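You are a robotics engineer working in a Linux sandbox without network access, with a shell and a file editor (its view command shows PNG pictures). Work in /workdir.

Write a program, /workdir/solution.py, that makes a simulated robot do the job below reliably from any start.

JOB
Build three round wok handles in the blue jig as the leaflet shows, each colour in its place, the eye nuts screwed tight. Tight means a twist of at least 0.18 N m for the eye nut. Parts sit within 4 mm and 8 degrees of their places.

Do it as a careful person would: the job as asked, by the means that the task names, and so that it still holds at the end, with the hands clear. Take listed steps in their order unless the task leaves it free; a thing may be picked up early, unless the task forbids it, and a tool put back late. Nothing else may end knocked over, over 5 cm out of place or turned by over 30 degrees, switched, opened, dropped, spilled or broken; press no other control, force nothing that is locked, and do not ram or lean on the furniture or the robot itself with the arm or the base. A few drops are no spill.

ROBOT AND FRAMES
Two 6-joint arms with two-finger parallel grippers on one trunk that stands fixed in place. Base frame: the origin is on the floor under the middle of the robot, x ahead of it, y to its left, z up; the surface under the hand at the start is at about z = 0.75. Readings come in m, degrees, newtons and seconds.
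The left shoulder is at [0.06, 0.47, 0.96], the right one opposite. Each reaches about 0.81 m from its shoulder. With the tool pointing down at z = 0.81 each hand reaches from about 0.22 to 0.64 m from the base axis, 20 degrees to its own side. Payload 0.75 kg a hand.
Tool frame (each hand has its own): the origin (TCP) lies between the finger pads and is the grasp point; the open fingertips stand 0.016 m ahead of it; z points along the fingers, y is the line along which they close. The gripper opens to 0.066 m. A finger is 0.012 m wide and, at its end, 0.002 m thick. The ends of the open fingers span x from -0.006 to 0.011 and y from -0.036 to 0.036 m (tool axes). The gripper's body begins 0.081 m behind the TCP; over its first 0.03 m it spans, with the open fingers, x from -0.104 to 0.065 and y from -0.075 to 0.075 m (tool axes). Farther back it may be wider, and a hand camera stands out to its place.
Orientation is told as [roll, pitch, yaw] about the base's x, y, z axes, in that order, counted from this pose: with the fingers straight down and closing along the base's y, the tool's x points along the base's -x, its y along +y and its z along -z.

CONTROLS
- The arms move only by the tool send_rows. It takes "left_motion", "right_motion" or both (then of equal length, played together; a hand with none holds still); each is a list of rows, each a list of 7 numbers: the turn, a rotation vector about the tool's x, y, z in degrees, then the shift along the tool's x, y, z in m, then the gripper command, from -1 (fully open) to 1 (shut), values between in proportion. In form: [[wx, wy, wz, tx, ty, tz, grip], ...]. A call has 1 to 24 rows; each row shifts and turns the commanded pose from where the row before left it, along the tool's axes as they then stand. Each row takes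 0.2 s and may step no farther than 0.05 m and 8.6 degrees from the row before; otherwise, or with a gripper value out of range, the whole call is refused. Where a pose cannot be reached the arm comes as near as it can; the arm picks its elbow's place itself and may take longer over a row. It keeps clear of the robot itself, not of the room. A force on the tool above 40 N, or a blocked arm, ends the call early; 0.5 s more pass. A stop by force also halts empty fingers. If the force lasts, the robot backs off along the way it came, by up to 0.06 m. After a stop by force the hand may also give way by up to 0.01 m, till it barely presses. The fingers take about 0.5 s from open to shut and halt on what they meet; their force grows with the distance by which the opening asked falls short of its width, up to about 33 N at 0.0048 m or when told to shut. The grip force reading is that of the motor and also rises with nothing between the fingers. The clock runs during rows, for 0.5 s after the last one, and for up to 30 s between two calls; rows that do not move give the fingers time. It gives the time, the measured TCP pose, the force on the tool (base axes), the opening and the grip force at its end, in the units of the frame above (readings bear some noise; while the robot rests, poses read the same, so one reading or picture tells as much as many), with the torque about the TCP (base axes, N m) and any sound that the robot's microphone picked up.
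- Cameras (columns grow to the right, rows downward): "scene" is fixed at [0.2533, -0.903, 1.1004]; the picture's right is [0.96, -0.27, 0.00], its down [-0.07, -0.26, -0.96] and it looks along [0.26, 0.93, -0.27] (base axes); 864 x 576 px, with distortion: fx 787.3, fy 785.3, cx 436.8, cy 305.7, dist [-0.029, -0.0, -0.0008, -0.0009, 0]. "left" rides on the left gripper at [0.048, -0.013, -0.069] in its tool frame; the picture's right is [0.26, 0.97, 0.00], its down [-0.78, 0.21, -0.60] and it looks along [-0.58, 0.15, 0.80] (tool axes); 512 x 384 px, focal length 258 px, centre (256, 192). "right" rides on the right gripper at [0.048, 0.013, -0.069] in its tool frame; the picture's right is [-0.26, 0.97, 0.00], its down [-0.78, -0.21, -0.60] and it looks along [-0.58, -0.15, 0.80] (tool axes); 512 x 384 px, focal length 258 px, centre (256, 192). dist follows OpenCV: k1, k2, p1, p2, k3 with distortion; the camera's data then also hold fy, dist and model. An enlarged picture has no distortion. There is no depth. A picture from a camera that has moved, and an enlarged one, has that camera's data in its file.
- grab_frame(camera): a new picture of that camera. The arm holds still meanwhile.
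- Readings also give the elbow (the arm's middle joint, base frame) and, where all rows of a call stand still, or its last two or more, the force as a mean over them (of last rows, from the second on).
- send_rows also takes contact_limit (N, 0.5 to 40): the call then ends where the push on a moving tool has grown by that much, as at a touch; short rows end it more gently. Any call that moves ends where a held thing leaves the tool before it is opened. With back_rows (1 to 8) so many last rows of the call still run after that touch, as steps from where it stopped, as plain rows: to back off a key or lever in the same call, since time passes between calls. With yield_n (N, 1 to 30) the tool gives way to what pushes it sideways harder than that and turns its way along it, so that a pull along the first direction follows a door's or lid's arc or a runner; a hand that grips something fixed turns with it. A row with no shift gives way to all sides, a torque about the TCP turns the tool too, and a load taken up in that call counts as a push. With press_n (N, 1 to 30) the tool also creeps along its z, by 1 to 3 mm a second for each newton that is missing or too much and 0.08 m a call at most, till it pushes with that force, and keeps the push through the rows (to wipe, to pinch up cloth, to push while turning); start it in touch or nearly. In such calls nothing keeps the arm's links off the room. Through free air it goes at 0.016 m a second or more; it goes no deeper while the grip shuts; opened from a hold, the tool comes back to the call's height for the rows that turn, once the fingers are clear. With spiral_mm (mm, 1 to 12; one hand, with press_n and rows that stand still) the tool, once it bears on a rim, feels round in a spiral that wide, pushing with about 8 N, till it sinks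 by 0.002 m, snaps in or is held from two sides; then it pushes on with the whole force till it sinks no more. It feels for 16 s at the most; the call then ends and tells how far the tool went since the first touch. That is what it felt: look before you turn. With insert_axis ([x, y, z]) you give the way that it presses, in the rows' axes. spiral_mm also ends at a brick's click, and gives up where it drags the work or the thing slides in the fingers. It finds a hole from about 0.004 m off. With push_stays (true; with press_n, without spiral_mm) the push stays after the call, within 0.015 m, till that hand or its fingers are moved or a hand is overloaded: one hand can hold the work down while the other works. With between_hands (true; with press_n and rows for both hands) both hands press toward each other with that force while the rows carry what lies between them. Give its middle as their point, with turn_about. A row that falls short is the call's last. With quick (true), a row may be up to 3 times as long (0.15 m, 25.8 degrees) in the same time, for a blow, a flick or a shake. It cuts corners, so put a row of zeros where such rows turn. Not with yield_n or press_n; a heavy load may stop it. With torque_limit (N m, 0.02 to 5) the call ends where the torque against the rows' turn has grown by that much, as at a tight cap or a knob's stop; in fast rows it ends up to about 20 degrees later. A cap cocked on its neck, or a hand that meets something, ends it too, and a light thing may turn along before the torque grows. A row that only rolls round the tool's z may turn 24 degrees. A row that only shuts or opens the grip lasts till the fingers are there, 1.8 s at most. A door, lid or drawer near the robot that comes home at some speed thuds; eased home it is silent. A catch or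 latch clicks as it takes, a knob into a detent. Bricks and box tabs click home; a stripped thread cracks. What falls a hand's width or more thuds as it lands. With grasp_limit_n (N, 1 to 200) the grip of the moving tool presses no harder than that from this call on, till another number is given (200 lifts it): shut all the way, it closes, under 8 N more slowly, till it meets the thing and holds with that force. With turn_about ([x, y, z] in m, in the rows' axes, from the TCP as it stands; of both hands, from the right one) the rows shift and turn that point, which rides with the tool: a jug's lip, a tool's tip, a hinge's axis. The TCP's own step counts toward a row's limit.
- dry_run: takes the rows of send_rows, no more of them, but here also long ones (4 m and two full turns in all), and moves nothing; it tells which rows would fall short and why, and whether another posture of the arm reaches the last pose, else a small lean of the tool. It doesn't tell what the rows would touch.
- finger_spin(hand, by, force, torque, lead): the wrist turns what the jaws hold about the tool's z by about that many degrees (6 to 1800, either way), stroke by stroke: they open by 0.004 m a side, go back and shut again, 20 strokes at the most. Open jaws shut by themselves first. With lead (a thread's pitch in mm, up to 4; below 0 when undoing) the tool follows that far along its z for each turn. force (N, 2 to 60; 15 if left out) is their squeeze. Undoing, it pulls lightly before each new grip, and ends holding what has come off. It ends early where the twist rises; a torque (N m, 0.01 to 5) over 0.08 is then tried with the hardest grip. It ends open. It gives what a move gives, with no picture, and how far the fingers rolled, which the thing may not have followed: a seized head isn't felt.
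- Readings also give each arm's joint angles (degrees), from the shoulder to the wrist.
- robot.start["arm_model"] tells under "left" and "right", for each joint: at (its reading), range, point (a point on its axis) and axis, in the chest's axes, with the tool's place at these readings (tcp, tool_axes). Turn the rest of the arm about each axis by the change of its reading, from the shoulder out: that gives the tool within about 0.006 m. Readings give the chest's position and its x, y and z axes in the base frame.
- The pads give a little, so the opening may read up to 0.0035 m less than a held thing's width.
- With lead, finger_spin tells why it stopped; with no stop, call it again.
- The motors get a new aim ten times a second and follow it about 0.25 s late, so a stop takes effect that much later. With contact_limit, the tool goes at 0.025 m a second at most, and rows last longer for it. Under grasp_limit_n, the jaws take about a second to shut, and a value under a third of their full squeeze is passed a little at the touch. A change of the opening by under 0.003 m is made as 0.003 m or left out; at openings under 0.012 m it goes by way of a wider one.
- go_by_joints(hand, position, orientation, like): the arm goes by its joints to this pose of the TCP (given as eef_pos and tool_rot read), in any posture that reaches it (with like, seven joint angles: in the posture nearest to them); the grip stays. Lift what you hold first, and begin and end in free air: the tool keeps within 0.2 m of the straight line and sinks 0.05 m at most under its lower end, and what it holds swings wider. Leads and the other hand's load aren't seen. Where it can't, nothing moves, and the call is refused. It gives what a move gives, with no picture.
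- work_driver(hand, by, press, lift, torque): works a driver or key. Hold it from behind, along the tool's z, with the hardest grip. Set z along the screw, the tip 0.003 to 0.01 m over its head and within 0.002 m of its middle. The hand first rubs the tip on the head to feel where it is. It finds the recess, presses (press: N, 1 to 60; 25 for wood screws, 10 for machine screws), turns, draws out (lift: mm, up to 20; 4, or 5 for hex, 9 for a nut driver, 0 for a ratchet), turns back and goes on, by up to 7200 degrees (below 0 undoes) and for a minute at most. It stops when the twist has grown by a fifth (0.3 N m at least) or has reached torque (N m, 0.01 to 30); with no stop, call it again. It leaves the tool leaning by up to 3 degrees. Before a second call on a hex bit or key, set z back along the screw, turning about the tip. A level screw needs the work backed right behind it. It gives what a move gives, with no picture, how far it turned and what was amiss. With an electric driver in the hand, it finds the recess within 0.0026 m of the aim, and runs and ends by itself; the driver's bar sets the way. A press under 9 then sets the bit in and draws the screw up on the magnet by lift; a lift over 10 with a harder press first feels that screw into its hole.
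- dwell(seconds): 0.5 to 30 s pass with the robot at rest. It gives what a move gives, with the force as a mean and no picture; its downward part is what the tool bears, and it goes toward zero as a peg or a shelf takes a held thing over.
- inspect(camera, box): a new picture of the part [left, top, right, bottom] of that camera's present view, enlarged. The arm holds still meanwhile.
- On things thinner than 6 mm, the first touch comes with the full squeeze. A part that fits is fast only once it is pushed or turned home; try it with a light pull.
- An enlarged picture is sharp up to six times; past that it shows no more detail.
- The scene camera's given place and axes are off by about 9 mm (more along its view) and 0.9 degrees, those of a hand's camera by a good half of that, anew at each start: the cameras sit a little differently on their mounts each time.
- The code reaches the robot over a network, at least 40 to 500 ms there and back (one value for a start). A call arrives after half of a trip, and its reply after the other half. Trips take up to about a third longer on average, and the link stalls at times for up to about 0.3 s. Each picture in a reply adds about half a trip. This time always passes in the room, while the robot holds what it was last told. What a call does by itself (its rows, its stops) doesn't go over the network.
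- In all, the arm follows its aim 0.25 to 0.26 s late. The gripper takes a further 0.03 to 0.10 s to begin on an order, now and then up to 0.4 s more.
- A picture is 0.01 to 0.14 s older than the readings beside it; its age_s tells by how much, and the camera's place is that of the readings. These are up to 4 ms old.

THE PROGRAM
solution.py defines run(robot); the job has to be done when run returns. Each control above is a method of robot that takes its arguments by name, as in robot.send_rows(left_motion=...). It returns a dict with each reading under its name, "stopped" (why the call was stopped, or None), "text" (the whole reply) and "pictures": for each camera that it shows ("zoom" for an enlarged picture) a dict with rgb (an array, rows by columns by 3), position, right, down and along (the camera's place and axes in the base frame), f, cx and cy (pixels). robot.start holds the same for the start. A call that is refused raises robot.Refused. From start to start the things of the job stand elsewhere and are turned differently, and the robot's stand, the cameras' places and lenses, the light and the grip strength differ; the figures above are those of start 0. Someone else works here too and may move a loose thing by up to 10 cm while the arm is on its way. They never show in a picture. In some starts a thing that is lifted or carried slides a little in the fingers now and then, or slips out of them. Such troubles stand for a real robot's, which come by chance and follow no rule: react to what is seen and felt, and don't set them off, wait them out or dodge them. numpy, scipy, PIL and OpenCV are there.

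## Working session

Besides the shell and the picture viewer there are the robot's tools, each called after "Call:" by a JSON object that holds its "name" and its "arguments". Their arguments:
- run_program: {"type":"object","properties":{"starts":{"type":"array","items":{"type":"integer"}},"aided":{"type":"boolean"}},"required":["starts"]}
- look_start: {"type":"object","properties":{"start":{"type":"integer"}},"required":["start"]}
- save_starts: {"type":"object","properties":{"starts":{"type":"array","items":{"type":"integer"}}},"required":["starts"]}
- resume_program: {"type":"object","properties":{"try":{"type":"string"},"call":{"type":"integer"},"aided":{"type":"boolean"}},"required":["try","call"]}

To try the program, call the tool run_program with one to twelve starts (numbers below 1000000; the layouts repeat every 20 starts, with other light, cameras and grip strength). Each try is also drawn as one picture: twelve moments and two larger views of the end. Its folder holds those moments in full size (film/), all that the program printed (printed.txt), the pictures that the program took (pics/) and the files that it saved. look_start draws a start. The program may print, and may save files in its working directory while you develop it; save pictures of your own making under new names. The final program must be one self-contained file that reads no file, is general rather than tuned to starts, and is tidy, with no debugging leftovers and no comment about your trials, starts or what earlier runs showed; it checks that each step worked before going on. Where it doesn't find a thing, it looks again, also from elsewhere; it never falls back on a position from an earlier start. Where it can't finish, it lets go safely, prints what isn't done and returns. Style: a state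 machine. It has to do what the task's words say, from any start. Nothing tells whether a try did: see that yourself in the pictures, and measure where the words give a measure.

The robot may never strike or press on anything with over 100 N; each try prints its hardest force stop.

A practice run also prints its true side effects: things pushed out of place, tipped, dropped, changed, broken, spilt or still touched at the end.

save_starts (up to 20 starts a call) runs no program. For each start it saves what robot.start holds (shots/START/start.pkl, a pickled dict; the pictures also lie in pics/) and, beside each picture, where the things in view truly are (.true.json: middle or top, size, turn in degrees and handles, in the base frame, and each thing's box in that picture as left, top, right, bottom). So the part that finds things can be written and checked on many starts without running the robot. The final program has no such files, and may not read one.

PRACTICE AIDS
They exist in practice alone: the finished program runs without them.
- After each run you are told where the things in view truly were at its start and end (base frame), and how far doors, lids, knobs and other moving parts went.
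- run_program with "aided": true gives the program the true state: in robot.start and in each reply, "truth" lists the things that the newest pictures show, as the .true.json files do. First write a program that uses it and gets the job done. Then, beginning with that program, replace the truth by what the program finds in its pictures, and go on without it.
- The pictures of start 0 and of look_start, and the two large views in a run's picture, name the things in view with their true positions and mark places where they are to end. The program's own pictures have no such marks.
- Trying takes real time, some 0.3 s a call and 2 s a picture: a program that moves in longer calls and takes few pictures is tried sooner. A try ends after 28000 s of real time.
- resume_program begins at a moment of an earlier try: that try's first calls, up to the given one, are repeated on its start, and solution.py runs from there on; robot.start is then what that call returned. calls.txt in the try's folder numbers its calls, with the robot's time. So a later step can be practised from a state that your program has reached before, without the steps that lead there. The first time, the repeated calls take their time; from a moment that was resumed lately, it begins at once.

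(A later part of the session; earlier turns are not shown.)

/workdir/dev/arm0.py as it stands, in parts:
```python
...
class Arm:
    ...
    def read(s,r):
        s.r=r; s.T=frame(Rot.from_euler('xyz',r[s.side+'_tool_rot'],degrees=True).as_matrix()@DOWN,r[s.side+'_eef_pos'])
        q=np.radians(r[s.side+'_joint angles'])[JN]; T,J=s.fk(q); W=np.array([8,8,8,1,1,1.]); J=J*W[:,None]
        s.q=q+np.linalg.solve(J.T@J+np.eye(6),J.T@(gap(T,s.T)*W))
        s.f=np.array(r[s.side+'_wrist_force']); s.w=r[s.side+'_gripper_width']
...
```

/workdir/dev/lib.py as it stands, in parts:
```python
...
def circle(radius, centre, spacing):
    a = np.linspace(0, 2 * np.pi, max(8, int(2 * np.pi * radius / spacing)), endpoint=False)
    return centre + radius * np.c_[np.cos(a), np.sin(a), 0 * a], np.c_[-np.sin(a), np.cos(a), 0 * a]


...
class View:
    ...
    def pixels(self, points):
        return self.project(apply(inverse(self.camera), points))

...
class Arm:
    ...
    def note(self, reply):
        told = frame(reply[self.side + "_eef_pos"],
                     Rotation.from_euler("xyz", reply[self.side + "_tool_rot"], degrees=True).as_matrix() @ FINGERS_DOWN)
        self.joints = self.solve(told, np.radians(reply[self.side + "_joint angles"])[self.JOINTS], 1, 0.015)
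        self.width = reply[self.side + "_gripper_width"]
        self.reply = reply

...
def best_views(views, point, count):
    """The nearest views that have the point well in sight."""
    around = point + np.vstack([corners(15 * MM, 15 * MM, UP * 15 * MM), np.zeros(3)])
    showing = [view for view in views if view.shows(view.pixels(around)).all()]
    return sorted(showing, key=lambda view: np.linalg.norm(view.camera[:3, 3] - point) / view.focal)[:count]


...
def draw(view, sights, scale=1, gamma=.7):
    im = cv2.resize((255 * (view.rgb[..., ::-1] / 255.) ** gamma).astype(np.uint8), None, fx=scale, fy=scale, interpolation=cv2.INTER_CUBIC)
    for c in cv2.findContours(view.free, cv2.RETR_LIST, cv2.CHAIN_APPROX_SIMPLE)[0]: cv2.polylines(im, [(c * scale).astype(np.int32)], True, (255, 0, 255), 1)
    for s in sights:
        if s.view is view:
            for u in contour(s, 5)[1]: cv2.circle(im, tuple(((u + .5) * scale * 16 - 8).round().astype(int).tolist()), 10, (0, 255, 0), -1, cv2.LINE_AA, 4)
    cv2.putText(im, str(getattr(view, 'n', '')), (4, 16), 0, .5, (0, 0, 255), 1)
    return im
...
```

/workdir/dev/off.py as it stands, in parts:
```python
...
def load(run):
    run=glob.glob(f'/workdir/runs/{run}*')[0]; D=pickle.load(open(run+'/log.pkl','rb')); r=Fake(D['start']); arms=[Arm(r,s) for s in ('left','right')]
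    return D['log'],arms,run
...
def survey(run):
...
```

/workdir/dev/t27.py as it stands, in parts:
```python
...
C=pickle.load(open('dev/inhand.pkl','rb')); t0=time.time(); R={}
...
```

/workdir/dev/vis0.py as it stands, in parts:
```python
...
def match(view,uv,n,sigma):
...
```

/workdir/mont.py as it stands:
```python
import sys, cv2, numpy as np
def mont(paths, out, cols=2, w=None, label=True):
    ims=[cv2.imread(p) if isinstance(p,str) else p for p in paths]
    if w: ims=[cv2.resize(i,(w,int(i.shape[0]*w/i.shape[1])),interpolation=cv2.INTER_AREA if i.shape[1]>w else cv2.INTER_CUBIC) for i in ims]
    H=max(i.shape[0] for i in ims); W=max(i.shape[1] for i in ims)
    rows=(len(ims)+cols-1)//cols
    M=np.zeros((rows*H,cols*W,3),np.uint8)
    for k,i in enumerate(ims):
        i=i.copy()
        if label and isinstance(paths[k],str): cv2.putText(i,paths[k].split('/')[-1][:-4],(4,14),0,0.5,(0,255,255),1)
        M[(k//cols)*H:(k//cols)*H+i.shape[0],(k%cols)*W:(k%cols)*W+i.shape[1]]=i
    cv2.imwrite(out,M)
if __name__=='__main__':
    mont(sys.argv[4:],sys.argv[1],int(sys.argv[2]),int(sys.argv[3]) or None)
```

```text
truly, at the start (base frame, m): socket rod middle [0.623, 0.285, 0.834], turned -90.0 degrees; flame guard middle [0.544, 0.333, 0.756], turned -101.0 degrees; beech long grip middle [0.589, -0.215, 0.781], turned -95.0 degrees; red grip band middle [0.435, 0.099, 0.756], turned -116.0 degrees; green grip end middle [0.416, -0.293, 0.765], turned -90.0 degrees; socket rod middle [0.623, 0.225, 0.834], turned -90.0 degrees; flame guard middle [0.552, 0.262, 0.756], turned -79.0 degrees; green long grip middle [0.713, -0.359, 0.781], turned -65.0 degrees; white grip band middle [0.399, 0.2, 0.756], turned -80.0 degrees; black grip end middle [0.537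, -0.273, 0.765], turned -101.0 degrees; socket rod middle [0.623, 0.165, 0.834], turned -90.0 degrees; flame guard middle [0.562, 0.182, 0.756], turned -88.0 degrees; black long grip middle [0.586, -0.136, 0.781], turned -73.0 degrees; yellow grip band middle [0.578, 0.111, 0.756], turned -55.0 degrees; beech grip end middle [0.537, -0.213, 0.765], turned -102.0 degrees; eye nut middle [0.459, -0.216, 0.77], turned -60.0 degrees
truly, at the end (base frame, m): socket rod middle [0.498, -0.115, 0.836], turned -94.0 degrees; flame guard middle [0.498, -0.115, 0.797], turned 172.0 degrees; beech long grip middle [0.498, 0.055, 0.834], turned -75.0 degrees; red grip band middle [0.498, 0.055, 0.871], turned -147.0 degrees; green grip end middle [0.498, 0.055, 0.892], turned -144.0 degrees; socket rod middle [0.498, -0.03, 0.836], turned -93.0 degrees; flame guard middle [0.498, 0.055, 0.797], turned -117.0 degrees; green long grip middle [0.498, -0.03, 0.834], turned -23.0 degrees; white grip band middle [0.498, -0.03, 0.871], turned -56.0 degrees; black grip end middle [0.498, -0.03, 0.892], turned -71.0 degrees; socket rod middle [0.498, 0.055, 0.836], turned -93.0 degrees; flame guard middle [0.498, -0.03, 0.797], turned -108.0 degrees; black long grip middle [0.498, -0.115, 0.834], turned -72.0 degrees; yellow grip band middle [0.498, -0.115, 0.871], turned -158.0 degrees; beech grip end middle [0.498, -0.115, 0.892], turned -154.0 degrees; eye nut middle [0.498, -0.03, 0.927], turned -153.0 degrees
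The steel socket rod is at place 2.
The steel socket rod is at place 3.
The steel socket rod is at place 2.
The steel socket rod is at place 1.
The steel flame guard is at place 3.
The steel flame guard is at place 2.
The steel flame guard is at place 1.
The black long grip is at place 3.
The green long grip is at place 2.
The beech long grip is at place 1.
The yellow grip band is at place 3.
The white grip band is at place 2.
The red grip band is at place 1.
The beech grip end is at place 3.
The black grip end is at place 2.
The green grip end is at place 1.
The chrome eye nut at place 3 is tight.
The chrome eye nut at place 2 is tight.
Trouble: the chrome eye nut is not where it was
The chrome eye nut at place 1 is tight.
The three handles are built.

start 48: the program ran to its end; ended at 2419 s after 1003 calls; force stops 0; side effects: none; picture: runs/026_start48/film.png
truly, at the start (base frame, m): socket rod middle [0.623, 0.285, 0.834], turned -90.0 degrees; flame guard middle [0.532, 0.32, 0.756], turned -68.0 degrees; beech long grip middle [0.737, -0.236, 0.781], turned -95.0 degrees; red grip band middle [0.548, 0.159, 0.756], turned -69.0 degrees; green grip end middle [0.459, -0.343, 0.765], turned -100.0 degrees; socket rod middle [0.623, 0.225, 0.834], turned -90.0 degrees; flame guard middle [0.534, 0.232, 0.756], turned -76.0 degrees; green long grip middle [0.628, -0.378, 0.781], turned -59.0 degrees; white grip band middle [0.394, 0.249, 0.756], turned -51.0 degrees; black grip end middle [0.602, -0.316, 0.765], turned -95.0 degrees; socket rod middle [0.623, 0.165, 0.834], turned -90.0 degrees; flame guard middle [0.647, 0.095, 0.756], turned -74.0 degrees; black long grip middle [0.617, -0.204, 0.781], turned -116.0 degrees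; yellow grip band middle [0.417, 0.196, 0.756], turned -88.0 degrees; beech grip end middle [0.593, -0.141, 0.765], turned -61.0 degrees; eye nut middle [0.35, -0.206, 0.77], turned -117.0 degrees
truly, at the end (base frame, m): socket rod middle [0.498, -0.115, 0.836], turned -93.0 degrees; flame guard middle [0.498, -0.03, 0.797], turned -135.0 degrees; beech long grip middle [0.498, 0.055, 0.834], turned -91.0 degrees; red grip band middle [0.498, 0.055, 0.871], turned -91.0 degrees; green grip end middle [0.498, 0.055, 0.892], turned -138.0 degrees; socket rod middle [0.498, -0.03, 0.836], turned -93.0 degrees; flame guard middle [0.498, -0.115, 0.797], turned -146.0 degrees; green long grip middle [0.498, -0.03, 0.834], turned -21.0 degrees; white grip band middle [0.498, -0.03, 0.871], turned -33.0 degrees; black grip end middle [0.498, -0.03, 0.892], turned -76.0 degrees; socket rod middle [0.498, 0.055, 0.836], turned -93.0 degrees; flame guard middle [0.498, 0.055, 0.797], turned -89.0 degrees; black long grip middle [0.498, -0.115, 0.834], turned -112.0 degrees; yellow grip band middle [0.498, -0.115, 0.871], turned -149.0 degrees; beech grip end middle [0.498, -0.115, 0.892], turned -38.0 degrees; eye nut middle [0.498, -0.115, 0.927], turned -158.0 degrees
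The steel socket rod is at place 2.
The steel socket rod is at place 3.
The steel socket rod is at place 2.
The steel socket rod is at place 1.
The steel flame guard is at place 3.
Trouble: the steel flame guard is not in the fingers
Trouble: the steel flame guard is not in the fingers
The steel flame guard is at place 2.
The steel flame guard is at place 1.
The black long grip is at place 3.
The green long grip is at place 2.
Trouble: the beech long grip is not in the fingers
The beech long grip is at place 1.
The yellow grip band is at place 3.
The white grip band is at place 2.
The red grip band is at place 1.
The beech grip end is at place 3.
The black grip end is at place 2.
The green grip end is at place 1.
The chrome eye nut at place 3 is tight.
The chrome eye nut at place 2 is tight.
Trouble: the chrome eye nut is not in the fingers
The chrome eye nut at place 1 is tight.
The three handles are built.

start 49: the program ran to its end; ended at 2145 s after 890 calls; force stops 0; side effects: none; picture: runs/026_start49/film.png
truly, at the start (base frame, m): socket rod middle [0.623, 0.285, 0.834], turned -90.0 degrees; flame guard middle [0.554, 0.32, 0.756], turned -87.0 degrees; beech long grip middle [0.633, -0.299, 0.781], turned -114.0 degrees; red grip band middle [0.373, 0.049, 0.756], turned -119.0 degrees; green grip end middle [0.539, -0.402, 0.765], turned -102.0 degrees; socket rod middle [0.623, 0.225, 0.834], turned -90.0 degrees; flame guard middle [0.552, 0.232, 0.756], turned -86.0 degrees; green long grip middle [0.666, -0.363, 0.781], turned -104.0 degrees; white grip band middle [0.412, 0.248, 0.756], turned -98.0 degrees; black grip end middle [0.563, -0.321, 0.765], turned -119.0 degrees; socket rod middle [0.623, 0.165, 0.834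], turned -90.0 degrees; flame guard middle [0.614, 0.086, 0.756], turned -69.0 degrees; black long grip middle [0.61, -0.113, 0.781], turned -99.0 degrees; yellow grip band middle [0.438, 0.169, 0.756], turned -75.0 degrees; beech grip end middle [0.561, -0.194, 0.765], turned -62.0 degrees; eye nut middle [0.448, -0.224, 0.77], turned -98.0 degrees
truly, at the end (base frame, m): socket rod middle [0.498, -0.115, 0.836], turned -93.0 degrees; flame guard middle [0.498, -0.115, 0.797], turned 178.0 degrees; beech long grip middle [0.498, 0.055, 0.834], turned -68.0 degrees; red grip band middle [0.498, 0.055, 0.871], turned -112.0 degrees; green grip end middle [0.498, 0.055, 0.892], turned -30.0 degrees; socket rod middle [0.498, -0.03, 0.836], turned -94.0 degrees; flame guard middle [0.499, -0.03, 0.797], turned -75.0 degrees; green long grip middle [0.498, -0.031, 0.834], turned -93.0 degrees; white grip band middle [0.498, -0.03, 0.871], turned -81.0 degrees; black grip end middle [0.498, -0.03, 0.892], turned -112.0 degrees; socket rod middle [0.498, 0.055, 0.836], turned -93.0 degrees; flame guard middle [0.498, 0.055, 0.797], turned -94.0 degrees; black long grip middle [0.498, -0.115, 0.834], turned -151.0 degrees; yellow grip band middle [0.498, -0.115, 0.871], turned -151.0 degrees; beech grip end middle [0.498, -0.115, 0.892], turned -139.0 degrees; eye nut middle [0.498, -0.03, 0.927], turned -153.0 degrees
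The steel socket rod is at place 2.
The steel socket rod is at place 3.
The steel socket rod is at place 2.
The steel socket rod is at place 1.
The steel flame guard is at place 3.
The steel flame guard is at place 2.
The steel flame guard is at place 1.
The black long grip is at place 3.
The green long grip is at place 2.
The beech long grip is at place 1.
The yellow grip band is at place 3.
The white grip band is at place 2.
Trouble: the red grip band is not where it was
The red grip band is at place 1.
The beech grip end is at place 3.
The black grip end is at place 2.
The green grip end is at place 1.
The chrome eye nut at place 3 is tight.
The chrome eye nut at place 2 is tight.
The chrome eye nut at place 1 is tight.
The three handles are built.

start 50: the program ran to its end; ended at 1802 s after 660 calls; force stops 0; side effects: none; picture: runs/026_start50/film.png
truly, at the start (base frame, m): socket rod middle [0.623, 0.285, 0.834], turned -90.0 degrees; flame guard middle [0.405, 0.267, 0.756], turned -60.0 degrees; beech long grip middle [0.606, -0.339, 0.781], turned -81.0 degrees; red grip band middle [0.42, 0.15, 0.756], turned -106.0 degrees; green grip end middle [0.467, -0.367, 0.765], turned -93.0 degrees; socket rod middle [0.623, 0.225, 0.834], turned -90.0 degrees; flame guard middle [0.549, 0.238, 0.756], turned -109.0 degrees; green long grip middle [0.686, -0.278, 0.781], turned -84.0 degrees; white grip band middle [0.471, 0.274, 0.756], turned -89.0 degrees; black grip end middle [0.472, -0.212, 0.765], turned -69.0 degrees; socket rod middle [0.623, 0.165, 0.834], turned -90.0 degrees; flame guard middle [0.604, 0.075, 0.756], turned -97.0 degrees; black long grip middle [0.606, -0.209, 0.781], turned -68.0 degrees; yellow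 grip band middle [0.494, 0.173, 0.756], turned -109.0 degrees; beech grip end middle [0.589, -0.081, 0.765], turned -97.0 degrees; eye nut middle [0.372, -0.145, 0.77], turned -117.0 degrees
truly, at the end (base frame, m): socket rod middle [0.498, -0.115, 0.836], turned -90.0 degrees; flame guard middle [0.498, 0.055, 0.797], turned -104.0 degrees; beech long grip middle [0.498, 0.055, 0.834], turned -18.0 degrees; red grip band middle [0.498, 0.055, 0.871], turned -108.0 degrees; green grip end middle [0.498, 0.055, 0.892], turned -118.0 degrees; socket rod middle [0.498, -0.03, 0.836], turned -90.0 degrees; flame guard middle [0.498, -0.03, 0.797], turned -117.0 degrees; green long grip middle [0.498, -0.03, 0.834], turned -41.0 degrees; white grip band middle [0.498, -0.03, 0.871], turned -67.0 degrees; black grip end middle [0.498, -0.03, 0.892], turned -70.0 degrees; socket rod middle [0.498, 0.055, 0.836], turned -90.0 degrees; flame guard middle [0.498, -0.115, 0.797], turned -122.0 degrees; black long grip middle [0.498, -0.115, 0.834], turned -55.0 degrees; yellow grip band middle [0.498, -0.115, 0.871], turned -159.0 degrees; beech grip end middle [0.636, 0.003, 0.765], turned -98.0 degrees; eye nut middle [0.372, -0.145, 0.77], turned -117.0 degrees
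Trouble: the beech grip end is not where it was
The steel socket rod is at place 2.
The steel socket rod is at place 3.
The steel socket rod is at place 2.
The steel socket rod is at place 1.
The steel flame guard is at place 3.
The steel flame guard is at place 2.
The steel flame guard is at place 1.
The black long grip is at place 3.
The green long grip is at place 2.
The beech long grip is at place 1.
The yellow grip band is at place 3.
The white grip band is at place 2.
The red grip band is at place 1.
The black grip end is at place 2.
The green grip end is at place 1.
Trouble: the beech grip end is out of both hands' reach
Trouble: the beech grip end is out of both hands' reach
Trouble: the beech grip end is out of both hands' reach
Trouble: the beech grip end is out of both hands' reach
Trouble: the beech grip end is out of both hands' reach
Trouble: the beech grip end is out of both hands' reach
Trouble: the beech grip end is out of both hands' reach
Trouble: the beech grip end is out of both hands' reach
Trouble: the beech grip end is out of both hands' reach
Trouble: the beech grip end is out of both hands' reach
Trouble: the beech grip end is out of both hands' reach
Trouble: the beech grip end is out of both hands' reach
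Trouble: the beech grip end is out of both hands' reach
Trouble: the beech grip end is out of both hands' reach
Trouble: the beech grip end is out of both hands' reach
Not done: grip end at place 3, eye nut at place 1, eye nut at place 2, eye nut at place 3.

start 51: the program ran to its end; ended at 2543 s after 1035 calls; force stops 0; side effects: none; picture: runs/026_start51/film.png
truly, at the start (base frame, m): socket rod middle [0.623, 0.285, 0.834], turned -90.0 degrees; flame guard middle [0.523, 0.282, 0.756], turned -100.0 degrees; beech long grip middle [0.666, -0.244, 0.781], turned -54.0 degrees; red grip band middle [0.445, 0.142, 0.756], turned -105.0 degrees; green grip end middle [0.474, -0.375, 0.765], turned -73.0 degrees; socket rod middle [0.623, 0.225, 0.834], turned -90.0 degrees; flame guard middle [0.527, 0.216, 0.756], turned -94.0 degrees; green long grip middle [0.722, -0.305, 0.781], turned -86.0 degrees; white grip band middle [0.368, 0.317, 0.756], turned -59.0 degrees; black grip end middle [0.457, -0.268, 0.765], turned -59.0 degrees; socket rod middle [0.623, 0.165, 0.834], turned -90.0 degrees; flame guard middle [0.527, 0.146, 0.756], turned -108.0 degrees; black long grip middle [0.579, -0.135, 0.781], turned -88.0 degrees; yellow grip band middle [0.392, 0.173, 0.756], turned -72.0 degrees; beech grip end middle [0.517, -0.22, 0.765], turned -115.0 degrees; eye nut middle [0.414, -0.097, 0.77], turned -81.0 degrees
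truly, at the end (base frame, m): socket rod middle [0.498, -0.115, 0.836], turned -94.0 degrees; flame guard middle [0.498, -0.115, 0.797], turned 175.0 degrees; beech long grip middle [0.498, 0.055, 0.834], turned -35.0 degrees; red grip band middle [0.498, 0.055, 0.871], turned -107.0 degrees; green grip end middle [0.498, 0.055, 0.892], turned -98.0 degrees; socket rod middle [0.498, -0.03, 0.836], turned -93.0 degrees; flame guard middle [0.498, 0.055, 0.797], turned -110.0 degrees; green long grip middle [0.498, -0.029, 0.834], turned -115.0 degrees; white grip band middle [0.498, -0.03, 0.871], turned -38.0 degrees; black grip end middle [0.498, -0.03, 0.892], turned -28.0 degrees; socket rod middle [0.498, 0.055, 0.836], turned -90.0 degrees; flame guard middle [0.498, -0.029, 0.797], turned -123.0 degrees; black long grip middle [0.498, -0.115, 0.834], turned -152.0 degrees; yellow grip band middle [0.498, -0.115, 0.871], turned -108.0 degrees; beech grip end middle [0.498, -0.115, 0.892], turned -134.0 degrees; eye nut middle [0.414, -0.097, 0.77], turned -81.0 degrees
The steel socket rod is at place 2.
The steel socket rod is at place 3.
The steel socket rod is at place 2.
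Trouble: the steel socket rod is not where it was
The steel socket rod is at place 1.
The steel flame guard is at place 3.
The steel flame guard is at place 2.
The steel flame guard is at place 1.
The black long grip is at place 3.
The green long grip is at place 2.
The beech long grip is at place 1.
The yellow grip band is at place 3.
The white grip band is at place 2.
The red grip band is at place 1.
The beech grip end is at place 3.
The black grip end is at place 2.
The green grip end is at place 1.
The chrome eye nut at place 3 is tight.
The chrome eye nut at place 2 is tight.
Trouble: the chrome eye nut is out of both hands' reach
Trouble: the chrome eye nut is out of both hands' reach
Trouble: the chrome eye nut is out of both hands' reach
Trouble: the chrome eye nut is out of both hands' reach
Trouble: the chrome eye nut is out of both hands' reach
Trouble: the chrome eye nut is out of both hands' reach
Trouble: the chrome eye nut is out of both hands' reach
Trouble: the chrome eye nut is out of both hands' reach
Trouble: the chrome eye nut is out of both hands' reach
Trouble: the chrome eye nut is out of both hands' reach
Trouble: the chrome eye nut is out of both hands' reach
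Trouble: the chrome eye nut is out of both hands' reach
Trouble: the chrome eye nut is out of both hands' reach
Trouble: the chrome eye nut is out of both hands' reach
Trouble: the chrome eye nut is out of both hands' reach
Not done: eye nut at place 1.
```

```bash
cd /workdir; for s in 40 43 48; do echo == $s; grep -B5 "TROUBLE grasp" runs/026_start$s/out.txt | grep -v "^--" | grep -E "approach|standing|grip off|TROUBLE|in hand" | cut -c1-190 | head -24; done
```

```text
== 40
[274] approach left steel flame guard to 1 lean 42 az 28 cost 5.0 [0.52 0.33 0.75] t 636.8
[279]   standing [1.2  1.01 0.  ] 0.69 [([0.521, 0.33, 0.756], -104.0, 0, [0.75, 0.762])]
[283]   grip off [ 1.12  0.25 -0.61]
[284] TROUBLE grasp the steel flame guard is not in the fingers
[298] approach left steel flame guard to 1 lean 42 az 28 cost 5.0 [0.52 0.33 0.75] t 691.9
[301]   standing [1.4  1.58 0.  ] 0.69 [([0.521, 0.33, 0.756], -114.0, 0, [0.75, 0.762])]
[304]   grip off [-0.55  0.19 -1.11]
[305] TROUBLE grasp the steel flame guard is not in the fingers
[318] approach left steel flame guard to 1 lean 42 az 29 cost 5.0 [0.52 0.33 0.75] t 738.0
[321]   standing [1.74 1.8  0.  ] 0.67 [([0.52, 0.331, 0.756], -114.0, 0, [0.75, 0.762])]
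[324]   grip off [-0.56 -0.25 -0.08]
[325] TROUBLE grasp the steel flame guard is not in the fingers
[338] approach left steel flame guard to 1 lean 42 az 29 cost 5.0 [0.52 0.33 0.75] t 783.5
[341]   standing [ 1.67  1.45 -0.  ] 0.67 [([0.519, 0.331, 0.756], -116.0, 0, [0.75, 0.762])]
[344]   grip off [-0.39  0.11 -0.89]
[345] TROUBLE grasp the steel flame guard is not in the fingers
[358] approach left steel flame guard to 1 lean 42 az 29 cost 5.0 [0.52 0.33 0.75] t 829.6
[361]   standing [1.4  1.69 0.  ] 0.70 [([0.518, 0.332, 0.756], -116.0, 0, [0.75, 0.762])]
[365]   grip off [ 0.07 -0.58 -0.35]
[366] TROUBLE grasp the steel flame guard is not in the fingers
== 43
[260] approach left steel flame guard to 1 lean 38 az -58 cost 4.7 [0.54 0.22 0.75] t 627.5
[264]   standing [ 2.18 -3.16  0.  ] 0.70 [([0.534, 0.218, 0.756], -93.0, 0, [0.75, 0.762])]
[268]   grip off [-0.92  0.49  0.09]
[269] TROUBLE grasp the steel flame guard is not in the fingers
[283] approach left steel flame guard to 1 lean 38 az -58 cost 4.7 [0.54 0.22 0.75] t 679.3
[286]   standing [ 2.76 -3.31  0.  ] 0.68 [([0.536, 0.217, 0.756], -92.0, 0, [0.75, 0.762])]
[291]   grip off [0.46 0.17 0.01]
[292] TROUBLE grasp the steel flame guard is not in the fingers
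[305] approach left steel flame guard to 1 lean 38 az -58 cost 4.7 [0.54 0.22 0.75] t 728.7
[308]   standing [ 2.68 -3.96 -0.  ] 0.73 [([0.537, 0.218, 0.756], -94.0, 0, [0.75, 0.762])]
[312]   grip off [0.52 0.04 0.17]
[313] TROUBLE grasp the steel flame guard is not in the fingers
[326] approach left steel flame guard to 1 lean 38 az -58 cost 4.7 [0.54 0.22 0.75] t 776.7
[329]   standing [ 2.95 -3.57 -0.  ] 0.68 [([0.538, 0.219, 0.756], -94.0, 0, [0.75, 0.762])]
[334]   grip off [ 1.19 -0.03  0.34]
[335] TROUBLE grasp the steel flame guard is not in the fingers
[348] approach left steel flame guard to 1 lean 38 az -57 cost 4.7 [0.54 0.22 0.75] t 825.9
[351]   standing [ 2.28 -3.42  0.  ] 0.69 [([0.539, 0.22, 0.756], -93.0, 0, [0.75, 0.762])]
[354]   grip off [-0.54  0.78 -1.17]
[355] TROUBLE grasp the steel flame guard is not in the fingers
[368] approach left steel flame guard to 1 lean 38 az -57 cost 4.7 [0.54 0.22 0.75] t 872.9
[371]   standing [ 2.85 -3.38 -0.  ] 0.68 [([0.54, 0.22, 0.756], -94.0, 0, [0.75, 0.762])]
[374]   grip off [-0.59  1.    0.05]
[375] TROUBLE grasp the steel flame guard is not in the fingers
== 48
[269] approach left steel flame guard to 1 lean 42 az -62 cost 5.4 [0.55 0.32 0.75] t 724.4
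[273]   standing [ 0.45 -2.16 -0.  ] 0.43 [([0.532, 0.32, 0.756], -68.0, 0, [0.75, 0.762])]
[276]   grip off [-0.98 -0.46 -0.69]
[277] TROUBLE grasp the steel flame guard is not in the fingers
[291] approach left steel flame guard to 1 lean 42 az -62 cost 5.4 [0.55 0.32 0.75] t 785.5
[295]   standing [ 1.5  -2.01  0.  ] 0.44 [([0.533, 0.319, 0.756], -63.0, 0, [0.75, 0.762])]
[298]   grip off [ 0.97 -0.2  -0.27]
[299] TROUBLE grasp the steel flame guard is not in the fingers
[405] approach right beech long grip to 0 lean 50 az 18 cost 9.7 [ 0.75 -0.24  0.75] t 1076.9
[409]   standing [10.28  4.11 -0.  ] 0.46 [([0.737, -0.236, 0.781], -95.0, 0, [0.75, 0.812])]
[416]   grip off [ 0.16  0.19 -1.24]
[417] TROUBLE grasp the beech long grip is not in the fingers
[860]   in hand [-1.97  1.06  1.99] [-1.27  0.93 -0.61] 0.53 0.0024 [([0.498, -0.115, 0.927], -158.0, 0, [0.907, 0.947])]
[864] approach left chrome eye nut to 0 lean 28 az -90 cost 3.1 [ 0.31 -0.    0.75] t 2101.6
[868]   standing [0.16 2.33 1.41] 0.59 [([0.498, -0.115, 0.927], -158.0, 0, [0.907, 0.947])]
[873]   grip off [ 1.17 -0.31 -0.73]
[875] TROUBLE grasp the chrome eye nut is not in the fingers
```

```bash
cd /workdir && grep -B14 -A6 -m1 "no free way" runs/026_start40/out.txt | cut -c1-220; echo; grep -m3 -B3 -A8 "TROUBLE" runs/026_start50/out.txt | cut -c1-200 | head -40; grep -m1 -B2 -A8 "out of both" runs/026_start51/out.txt | cut -c1-200
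```

```text
[415]   deeper 76 fall 41
[419]   verify [0.54 1.   0.39] 0.73 [([0.498, 0.056, 0.797], -34.0, 0, [0.791, 0.803])]
[419] approach right black long grip to 2 lean 46 az 31 cost 4.3 [ 0.66 -0.11  0.75] t 962.3
[424]   standing [-1.55 -0.87  0.  ] 0.72 [([0.657, -0.11, 0.781], -70.0, 0, [0.75, 0.812])]
[427]   grip off [-0.21  0.87  0.2 ]
[430]   in hand [-3.39  0.33  0.03] [-0.34  1.48  0.37] 0.84 0.0304 [([0.656, -0.111, 0.812], -71.0, 1, [0.781, 0.844])]
[432] post_watcher
[433]   in hand [0.1  0.01 0.09] [-0.08  0.6   0.15] 0.86 0.0304 [([0.498, -0.114, 0.958], -62.0, 2, [0.926, 0.989])]
[436]   measure [0.48 1.03] bias [0.86 0.3 ] tilt [-1.48 -0.85] [-2.05 -1.19] spin [ 0. -0.] sup [0.89 0.85 0.86 0.72] det 1.00
[436]     miss [-0.2   0.49] gap 12.9 askew 1.7
[437]   entered True -11.4 [([0.498, -0.116, 0.933], -62.0, 1, [0.902, 0.965])]
[437]   deeper 98 fall 4
[441]   verify [-0.4   0.2   0.66] 0.64 [([0.498, -0.116, 0.834], -62.0, 0, [0.803, 0.865])]
[441] approach right green long grip to 1 lean 30 az -9 cost 1.3 [ 0.57 -0.41  0.75] t 1012.2
[442] TROUBLE approach there is no free way for the right hand
[442] recover
[443] TROUBLE recover there is no free way for the right hand
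[443] recover
[444] TROUBLE recover there is no free way for the right hand
[444] recover
[444] TROUBLE recover there is no free way for the right hand

[88]   in hand [0.04 0.   0.03] [ 0.01 -0.02 -0.01] 0.76 0.0292 [([0.315, 0.14, 0.769], -93.0, 1, [0.763, 0.775])]
[93] approach right beech grip end to None lean 30 az 6 cost 2.7 [ 0.58 -0.08  0.75] t 223.9
[97]   standing [21.13  2.02 -0.  ] 0.12 [([0.636, 0.003, 0.765], -98.0, 0, [0.75, 0.78])]
[97] TROUBLE approach the beech grip end is not where it was
[97] recover
[99] search_nearby
[112]   found beech grip end [631.04  -1.5  765.  ]  0 0.63
[112]   truth [([0.636, 0.003, 0.765], -98.0, 0, [0.75, 0.78])]
[112] approach left steel socket rod to 1 lean 38 az -34 cost 9.6 [0.62 0.28 0.75] t 280.5
[116]   standing [-1.48  1.31 -0.  ] 0.74 [([0.623, 0.285, 0.834], -90.0, 0, [0.754, 0.914])]
[119]   grip off [0.18 0.73 0.41]
[122]   in hand [-2.31 -0.07  3.48] [-0.12 -0.84  0.23] 0.81 0.005 [([0.621, 0.285, 0.863], -92.0, 1, [0.783, 0.943])]
--
[513]   entered True -10.4 [([0.5, 0.054, 0.92], -118.0, 1, [0.904, 0.935])]
[513]   deeper 20 fall 9
[517]   verify [-0.09  0.5  -0.59] 0.79 [([0.498, 0.055, 0.892], -118.0, 0, [0.877, 0.907])]
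[517] TROUBLE plan the beech grip end is out of both hands' reach
[517] recover
[517] search_nearby
[529]   found beech grip end [631.07  -1.46 765.  ]  -0 0.62
[529]   truth [([0.636, 0.003, 0.765], -98.0, 0, [0.75, 0.78])]
[529] TROUBLE plan the beech grip end is out of both hands' reach
[529] recover
[529] search_nearby
[539]   found beech grip end [631.06  -1.35 765.  ]  0 0.63
[539]   truth [([0.636, 0.003, 0.765], -98.0, 0, [0.75, 0.78])]
[539] TROUBLE plan the beech grip end is out of both hands' reach
[539] recover
[539] search_nearby
[549]   found beech grip end [631.1   -1.35 765.  ]  -0 0.64
[835] verify_nut
[837]   on tip: aside -0.1 sunk 9.2 0.54 0.88
[837] TROUBLE plan the chrome eye nut is out of both hands' reach
[837] recover
[837] search_nearby
[852]   found chrome eye nut [415.87 -91.75 770.  ]  92 0.49
[852]   truth [([0.414, -0.097, 0.77], -81.0, 0, [0.75, 0.79])]
[852] TROUBLE plan the chrome eye nut is out of both hands' reach
[852] recover
[852] search_nearby
[866]   found chrome eye nut [415.92 -91.82 770.  ]  93 0.49
```

```bash
cd /workdir/dev && cat > t34.py <<'EOF'
from off import *
import re
for st in range(40,52):
    d=f'/workdir/runs/026_start{st}'; log=pickle.load(open(d+'/log.pkl','rb'))['log']; C={l['n']:l for l in log if l['kind']=='call'}
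    L=open(d+'/out.txt').read().split('\n'); out=[]
    for i,l in enumerate(L):
        m=re.match(r'\[(\d+)\] approach (\w+) steel flame guard to (\w+) lean (\d+)',l)
        if m:
            g=[x for x in L[i:i+4] if 'grip off' in x]
            if not g: continue
            n=int(g[0][1:g[0].index(']')]); s=m[2]
            out.append('l%s w%.1f'%(m[4],C[n+1]['r'][s+'_gripper_width']*1e3)+('!' if any('TROUBLE' in x for x in L[i:i+4]) else ''))
    print(st,' '.join(out))
EOF
python3 t34.py; cd ..; for s in 43 45 51 44 47 49; do grep -B3 -A7 -m1 "is not where it was" runs/026_start$s/out.txt | grep -E "approach|standing|found|verify " | cut -c1-200; echo; done
```

```text
40 l22 w29.4 l26 w30.7 l42 w37.0! l42 w37.0! l42 w37.0! l42 w37.0! l42 w37.0! l42 w29.4 l26 w30.2
41 l34 w29.3 l22 w29.3 l26 w30.4 l38 w29.3 l26 w30.4
42 l34 w29.8 l42 w30.4 l38 w29.1 l26 w29.1
43 l34 w30.1 l38 w36.8! l38 w36.8! l38 w36.8! l38 w36.8! l38 w36.8! l38 w36.8! l42 w36.8! l42 w36.8! l42 w29.2 l26 w30.6
44 l30 w30.1 l22 w30.6 l26 w29.3 l42 w29.0 l26 w29.7
45 l42 w29.7 l38 w30.0 l26 w30.3
46 l34 w30.1 l38 w29.1 l26 w30.4
47 l22 w30.4 l26 w29.9 l38 w29.1 l26 w30.4
48 l22 w30.4 l26 w29.4 l42 w36.7! l42 w36.7! l42 w30.4 l46 w29.0
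49 l22 w29.5 l26 w30.5 l42 w29.7 l34 w29.3
50 l30 w29.2 l34 w30.2 l38 w30.2 l26 w30.2
51 l22 w29.4 l26 w30.5 l38 w30.0 l26 w29.7
[156]   verify [-1.01  0.25 -0.55] 0.67 [([0.498, -0.029, 0.836], -90.0, 0, [0.756, 0.916])]
[156] approach left steel socket rod to 0 lean 26 az 20 cost 0.4 [0.38 0.5  0.75] t 348.3
[160]   standing [11.6 -9.9 -0. ] 0.16 [([0.623, 0.225, 0.834], -90.0, 0, [0.754, 0.914])]
[160] TROUBLE approach the steel socket rod is not where it was
[207]   found steel socket rod [624.44 225.89 784.  ]  0 0.59
[207] approach left steel socket rod to 0 lean 26 az -38 cost 0.1 [0.62 0.23 0.75] t 469.2

[162]   verify [-1.1  -1.09 -1.16] 0.64 [([0.498, -0.03, 0.836], -90.0, 0, [0.756, 0.916])]
[162] approach left steel socket rod to 0 lean 22 az -24 cost 0.3 [0.39 0.42 0.75] t 391.6
[166]   standing [ 5.79 17.54 -0.  ] 0.10 [([0.623, 0.225, 0.834], -90.0, 0, [0.754, 0.914])]
[166] TROUBLE approach the steel socket rod is not where it was
[215]   found steel socket rod [620.52 221.9  784.  ]  -0 0.57
[215] approach left steel socket rod to 0 lean 26 az -39 cost 0.1 [0.62 0.22 0.75] t 545.2

[220]   verify [-0.17 -0.45 -0.93] 0.60 [([0.498, -0.029, 0.836], -90.0, 0, [0.756, 0.916])]
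[220] approach left steel socket rod to 0 lean 22 az 19 cost 0.4 [0.37 0.49 0.75] t 495.6
[224]   standing [  9.9  -12.19  -0.  ] 0.26 [([0.623, 0.165, 0.834], -90.0, 0, [0.754, 0.914])]
[224] TROUBLE approach the steel socket rod is not where it was
[271]   found steel socket rod [622.03 170.44 784.  ]  0 0.61
[271] approach left steel socket rod to 0 lean 30 az -28 cost 0.3 [0.62 0.17 0.75] t 626.2

[831] approach left chrome eye nut to 0 lean 24 az -91 cost 5.7 [0.38 0.46 0.75] t 1837.8
[835]   standing [-10.26   5.8   -0.14] 0.24 [([0.48, -0.238, 0.77], -104.0, 0, [0.75, 0.79])]
[835] TROUBLE approach the chrome eye nut is not where it was
[882]   found chrome eye nut [ 474.05 -244.18  770.  ]  61 0.46
[882] approach right chrome eye nut to None lean 12 az 61 cost 11.7 [ 0.47 -0.24  0.75] t 1957.5

[771] approach left chrome eye nut to 0 lean 24 az -89 cost 5.4 [0.38 0.46 0.75] t 1736.3
[775]   standing [-3.57  6.52  1.14] 0.19 [([0.498, -0.03, 0.927], -153.0, 0, [0.907, 0.947])]
[775] TROUBLE approach the chrome eye nut is not where it was
[822]   found chrome eye nut [ 345.27 -296.41  770.  ]  63 0.55
[822] approach right chrome eye nut to None lean 8 az 63 cost 11.4 [ 0.35 -0.3   0.75] t 1857.7

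[439]   verify [-1.64 -1.32  0.83] 0.81 [([0.498, -0.03, 0.871], -70.0, 0, [0.865, 0.877])]
[439] approach left red grip band to 0 lean 26 az -53 cost 0.1 [0.38 0.05 0.75] t 1125.0
[442]   standing [-7.43 19.54 -0.  ] 0.05 [([0.35, 0.098, 0.756], -121.0, 0, [0.75, 0.762])]
[442] TROUBLE approach the red grip band is not where it was
[458]   found red grip band [356.41  98.25 756.  ]  0 0.70
[458] approach left red grip band to 0 lean 26 az -66 cost 0.2 [0.36 0.1  0.75] t 1176.2
[461]   standing [-0.74  0.4   0.  ] 0.87 [([0.35, 0.098, 0.756], -121.0, 0, [0.75, 0.762])]
```

```bash
cd /workdir && grep -A22 "^\[405\] approach" runs/026_start48/out.txt | cut -c1-200; grep -A16 "^\[864\] approach" runs/026_start48/out.txt | cut -c1-200; grep -E "calib|mount" runs/026_start48/out.txt | cut -c1-220; ls runs/026_start48 | grep -E "^0(409|43|868|273)"; for s in 40 41 42 43 44 45 46 47 48 49 50 51; do echo -n "$s: "; grep -m18 found runs/026_start$s/out.txt | awk '{printf "%s%s ", substr($5,1,2), $NF}'; echo; done
```

```text
[405] approach right beech long grip to 0 lean 50 az 18 cost 9.7 [ 0.75 -0.24  0.75] t 1076.9
[409]   standing [10.28  4.11 -0.  ] 0.46 [([0.737, -0.236, 0.781], -95.0, 0, [0.75, 0.812])]
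[416]   grip off [ 0.16  0.19 -1.24]
[417] TROUBLE grasp the beech long grip is not in the fingers
[417] recover
[420] search_nearby
[425]   found beech long grip [ 748.64 -241.05  780.  ]  0 0.64
[425]   truth [([0.736, -0.236, 0.781], -95.0, 0, [0.75, 0.812])]
[425] approach right beech long grip to 0 lean 50 az 18 cost 9.0 [ 0.75 -0.24  0.75] t 1130.3
[428]   standing [ 7.12  1.21 -0.  ] 0.44 [([0.736, -0.236, 0.781], -95.0, 0, [0.75, 0.812])]
[433]   grip off [-0.22  0.62 -0.57]
[436]   in hand [2.63 0.14 1.2 ] [-0.07  0.67  0.06] 0.45 0.0273 [([0.736, -0.236, 0.813], -94.0, 0, [0.781, 0.844])]
[439] post_watcher
[440]   in hand [ 0.43  0.14 -1.17] [-0.03  0.5  -0.01] 0.44 0.0273 [([0.489, 0.05, 0.966], -79.0, 1, [0.935, 0.997])]
[442]   measure [-8.91 -2.22] bias [-5.86 -3.66] tilt [-0.32  0.18] [-0.91  0.09] spin [-0. -0.] sup [0.38 0.86 0.43 0.68] det 1.00
[442]     miss [-9.3  -2.75] gap 12.0 askew 0.4
[443]     miss [ 1.23 -0.4 ] gap 13.1 askew 0.2
[444]     miss [ 1.26 -0.88] gap 9.7 askew 0.3
[445]     miss [-1.21  0.95] gap 10.0 askew 0.5
[446]     miss [0.06 0.34] gap 13.9 askew 0.2
[447]   in hand [-0.   -0.13  0.43] [ 0.16 -0.23 -0.23] 0.47 0.0273 [([0.499, 0.054, 0.968], -79.0, 1, [0.937, 0.999])]
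[448]   measure [-0.22  0.81] bias [-6.93 -3.85] tilt [-0.11  0.04] [-0.51 -0.15] spin [0. 0.] sup [0.47 0.68 0.77 0.84] det -1.00
[448]     miss [-0.66  0.23] gap 13.6 askew 0.1
[864] approach left chrome eye nut to 0 lean 28 az -90 cost 3.1 [ 0.31 -0.    0.75] t 2101.6
[868]   standing [0.16 2.33 1.41] 0.59 [([0.498, -0.115, 0.927], -158.0, 0, [0.907, 0.947])]
[873]   grip off [ 1.17 -0.31 -0.73]
[875] STOP send_rows stopped in row 8 (left hand): the held thing left the tool; the commanded pose is now the measured one
[875] TROUBLE grasp the chrome eye nut is not in the fingers
[875] recover
[878] search_nearby
[893]   found chrome eye nut [308.79   6.95 770.  ]  91 0.50
[893]   truth [([0.498, -0.115, 0.927], -158.0, 0, [0.907, 0.947])]
[893] approach left chrome eye nut to 0 lean 28 az -89 cost 3.1 [0.31 0.01 0.75] t 2174.9
[897]   standing [-0.09  3.17 -1.78] 0.60 [([0.498, -0.115, 0.927], -158.0, 0, [0.907, 0.947])]
[900]   grip off [-0.2   0.01 -0.24]
[903]   in hand [-3.51  0.39  3.91] [-0.43 -0.22 -0.08] 0.60 0.0038 [([0.498, -0.115, 0.927], -158.0, 0, [0.907, 0.947])]
[905] post_watcher
[906]   in hand [-0.35  0.06  0.58] [-0.18 -1.07 -0.01] 0.58 0.0038 [([0.498, -0.115, 0.927], -158.0, 0, [0.907, 0.947])]
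[908]   measure [ 2.46 -0.13] bias [0.7  0.65] tilt [-0.92  0.39] [-0.01 -0.1 ] spin [ 0.28 -0.13] sup [0.63 0.73 0.58 0.7 ] det -0.94
[908]     miss [1.86 0.49] gap 14.2 askew 1.0
[9]   mount [-1.3  -9.43 -3.07] [ 0.37  0.12 -0.59] [0.87 0.83 0.87 0.93]
[16]   mount [ 0.96 -5.84 -1.41] [-0.01 -0.18 -0.78] [0.8  0.92 0.95 0.94]
[77]   calib [9, 10] [ 14.18 -24.69  -0.11] [ 1.13 -0.75 -0.06 -0.36  2.56 -2.86  0.41 -1.69 -0.49  0.51  3.25 -1.59  0.75] rms 0.9780383278431556
[77]   calib [12, 9] [ 14.99 -25.83  -0.  ] [ 1.06 -0.69  0.1  -0.47  2.41 -3.04  0.38 -1.82 -0.5   0.5   3.26 -1.54  0.68] rms 0.43140575892311234
[719] STOP send_rows stopped in row 4 (right hand): the torque grew by the amount asked; the commanded pose is now the measured one
0273_v.jpg
0409_v.jpg
0436_v.jpg
0868_v.jpg
40: gu0.71 gu0.70 gr0.70 ba0.69 gr0.68 gu0.68 ba0.63 ba0.62 en0.61 ro0.60 ro0.60 en0.60 ro0.57 gr0.56 nu0.52 nu0.49 en0.45 nu0.43 
41: ba0.75 gu0.74 gr0.74 gr0.73 gu0.73 gu0.71 ba0.70 ba0.67 gr0.64 ro0.63 ro0.62 ro0.62 en0.62 en0.61 en0.59 nu0.59 nu0.52 nu0.46 
42: gr0.75 gu0.74 gu0.71 gu0.71 ba0.70 gr0.68 en0.66 ba0.66 ba0.63 gr0.62 ro0.61 ro0.60 ro0.59 en0.58 nu0.55 nu0.54 en0.51 nu0.47 
43: ba0.75 gr0.73 gr0.72 gu0.69 gu0.66 ba0.66 ro0.65 ro0.65 gr0.64 en0.64 ro0.63 gu0.63 en0.62 ba0.62 en0.58 nu0.57 nu0.55 nu0.54 
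44: gu0.71 gu0.71 gu0.70 ba0.67 ba0.66 gr0.66 gr0.65 en0.64 ba0.60 en0.60 ro0.59 ro0.58 ro0.56 en0.56 gr0.56 nu0.51 nu0.48 nu0.46 
45: gr0.77 ba0.74 en0.72 gu0.72 gu0.69 gr0.69 ba0.67 gu0.67 ba0.66 en0.64 ro0.64 gr0.62 ro0.60 nu0.59 ro0.58 en0.58 nu0.54 nu0.53 
46: gu0.74 gu0.74 ba0.71 ba0.71 gu0.71 ba0.69 en0.67 ro0.66 gr0.66 ro0.63 ro0.62 gr0.59 en0.57 gr0.54 en0.52 nu0.48 nu0.45 nu0.44 
47: gr0.76 gu0.73 gu0.71 ba0.70 ba0.70 gr0.69 gu0.66 ba0.65 en0.64 ro0.64 gr0.62 en0.62 ro0.61 ro0.60 nu0.59 nu0.55 nu0.53 en0.52 
48: gu0.72 gu0.72 gr0.72 gr0.68 gu0.68 ro0.65 ba0.65 ba0.61 en0.60 en0.59 ba0.59 ro0.58 ro0.58 gr0.55 nu0.48 nu0.46 nu0.45 en0.44 
49: gr0.74 gu0.73 ba0.73 ba0.72 gu0.71 gu0.71 gr0.69 ba0.66 ro0.65 en0.63 ro0.63 gr0.62 en0.62 ro0.60 nu0.58 nu0.58 en0.54 nu0.53 
50: gu0.73 ba0.73 gu0.71 gu0.69 gr0.66 ba0.65 en0.64 en0.62 ro0.62 gr0.60 ba0.59 ro0.59 ro0.58 gr0.52 nu0.52 nu0.51 nu0.51 en0.41 
51: gr0.73 gu0.72 gu0.70 gr0.70 en0.68 gu0.67 ba0.65 ro0.64 ba0.62 ba0.62 gr0.61 en0.61 ro0.59 ro0.57 nu0.54 en0.53 nu0.52 nu0.52 
```

```bash
cd /workdir && cat > dev/t35.py <<'EOF'
from off import *
ims=[]
for run,near in (('026_start43',(0.38,0.5,.76)),('026_start45',(0.39,0.42,.76)),('026_start44',(0.38,0.46,.76))):
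    b,T=survey(run); v=best_views(b.views,np.array(near),2)[0]; im=draw(v,[]); cv2.circle(im,tuple(v.pixels(np.array(near)).astype(int).tolist()),14,(0,0,255),1); ims.append(im)
cv2.imwrite('/workdir/v/b.png',np.hstack(ims))
EOF
cd dev; python3 t35.py; cd ..; python3 mont.py v/a.png 4 384 runs/026_start48/{0273,0409,0428,0436}_v.jpg; python3 -c "
import cv2,numpy as np
a=cv2.imread('v/a.png');b=cv2.imread('v/b.png');cv2.imwrite('v/a.png',np.vstack([a[:,:1536],b]))"
```

```text
Traceback (most recent call last):
  File "/workdir/dev/t35.py", line 4, in <module>
    b,T=survey(run); v=best_views(b.views,np.array(near),2)[0]; im=draw(v,[]); cv2.circle(im,tuple(v.pixels(np.array(near)).astype(int).tolist()),14,(0,0,255),1); ims.append(im)
        ~~~~~~^^^^^
  File "/workdir/dev/off.py", line 22, in survey
    log,arms,d=load(run); S=pickle.load(open(d+'/states.pkl','rb')); k=[k for k in S if S[k]['state']=='take_stock'][0]
                                                                       ~~~~~~~~~~~~~~~~~~~~~~~~~~~~~~~~~~~~~~~~~~~~~^^^
IndexError: list index out of range
Traceback (most recent call last):
  File "<string>", line 3, in <module>
    a=cv2.imread('v/a.png');b=cv2.imread('v/b.png');cv2.imwrite('v/a.png',np.vstack([a[:,:1536],b]))
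                                                                          ~~~~~~~~~^^^^^^^^^^^^^^^^
ValueError: all the input array dimensions except for the concatenation axis must match exactly, but along dimension 1, the array at index 0 has size 1536 and the array at index 1 has size 1728
```

```bash
cd /workdir && python3 - <<'EOF'
p='dev/off.py'; s=open(p).read()
s=s.replace("k=[k for k in S if S[k]['state']=='take_stock'][0]","k=[k for k in S if S[k]['state'] in ('take_stock','approach')][0]")
open(p,'w').write(s)
EOF
cd dev; python3 t35.py; cd ..; python3 mont.py v/a.png 4 384 runs/026_start48/{0273,0409,0428,0436}_v.jpg; python3 -c "
import cv2,numpy as np
a=cv2.imread('v/a.png');b=cv2.imread('v/b.png');cv2.imwrite('v/a.png',np.vstack([a[:,:1536],b[:,:1536]]))"
```

```text
(no output)
```

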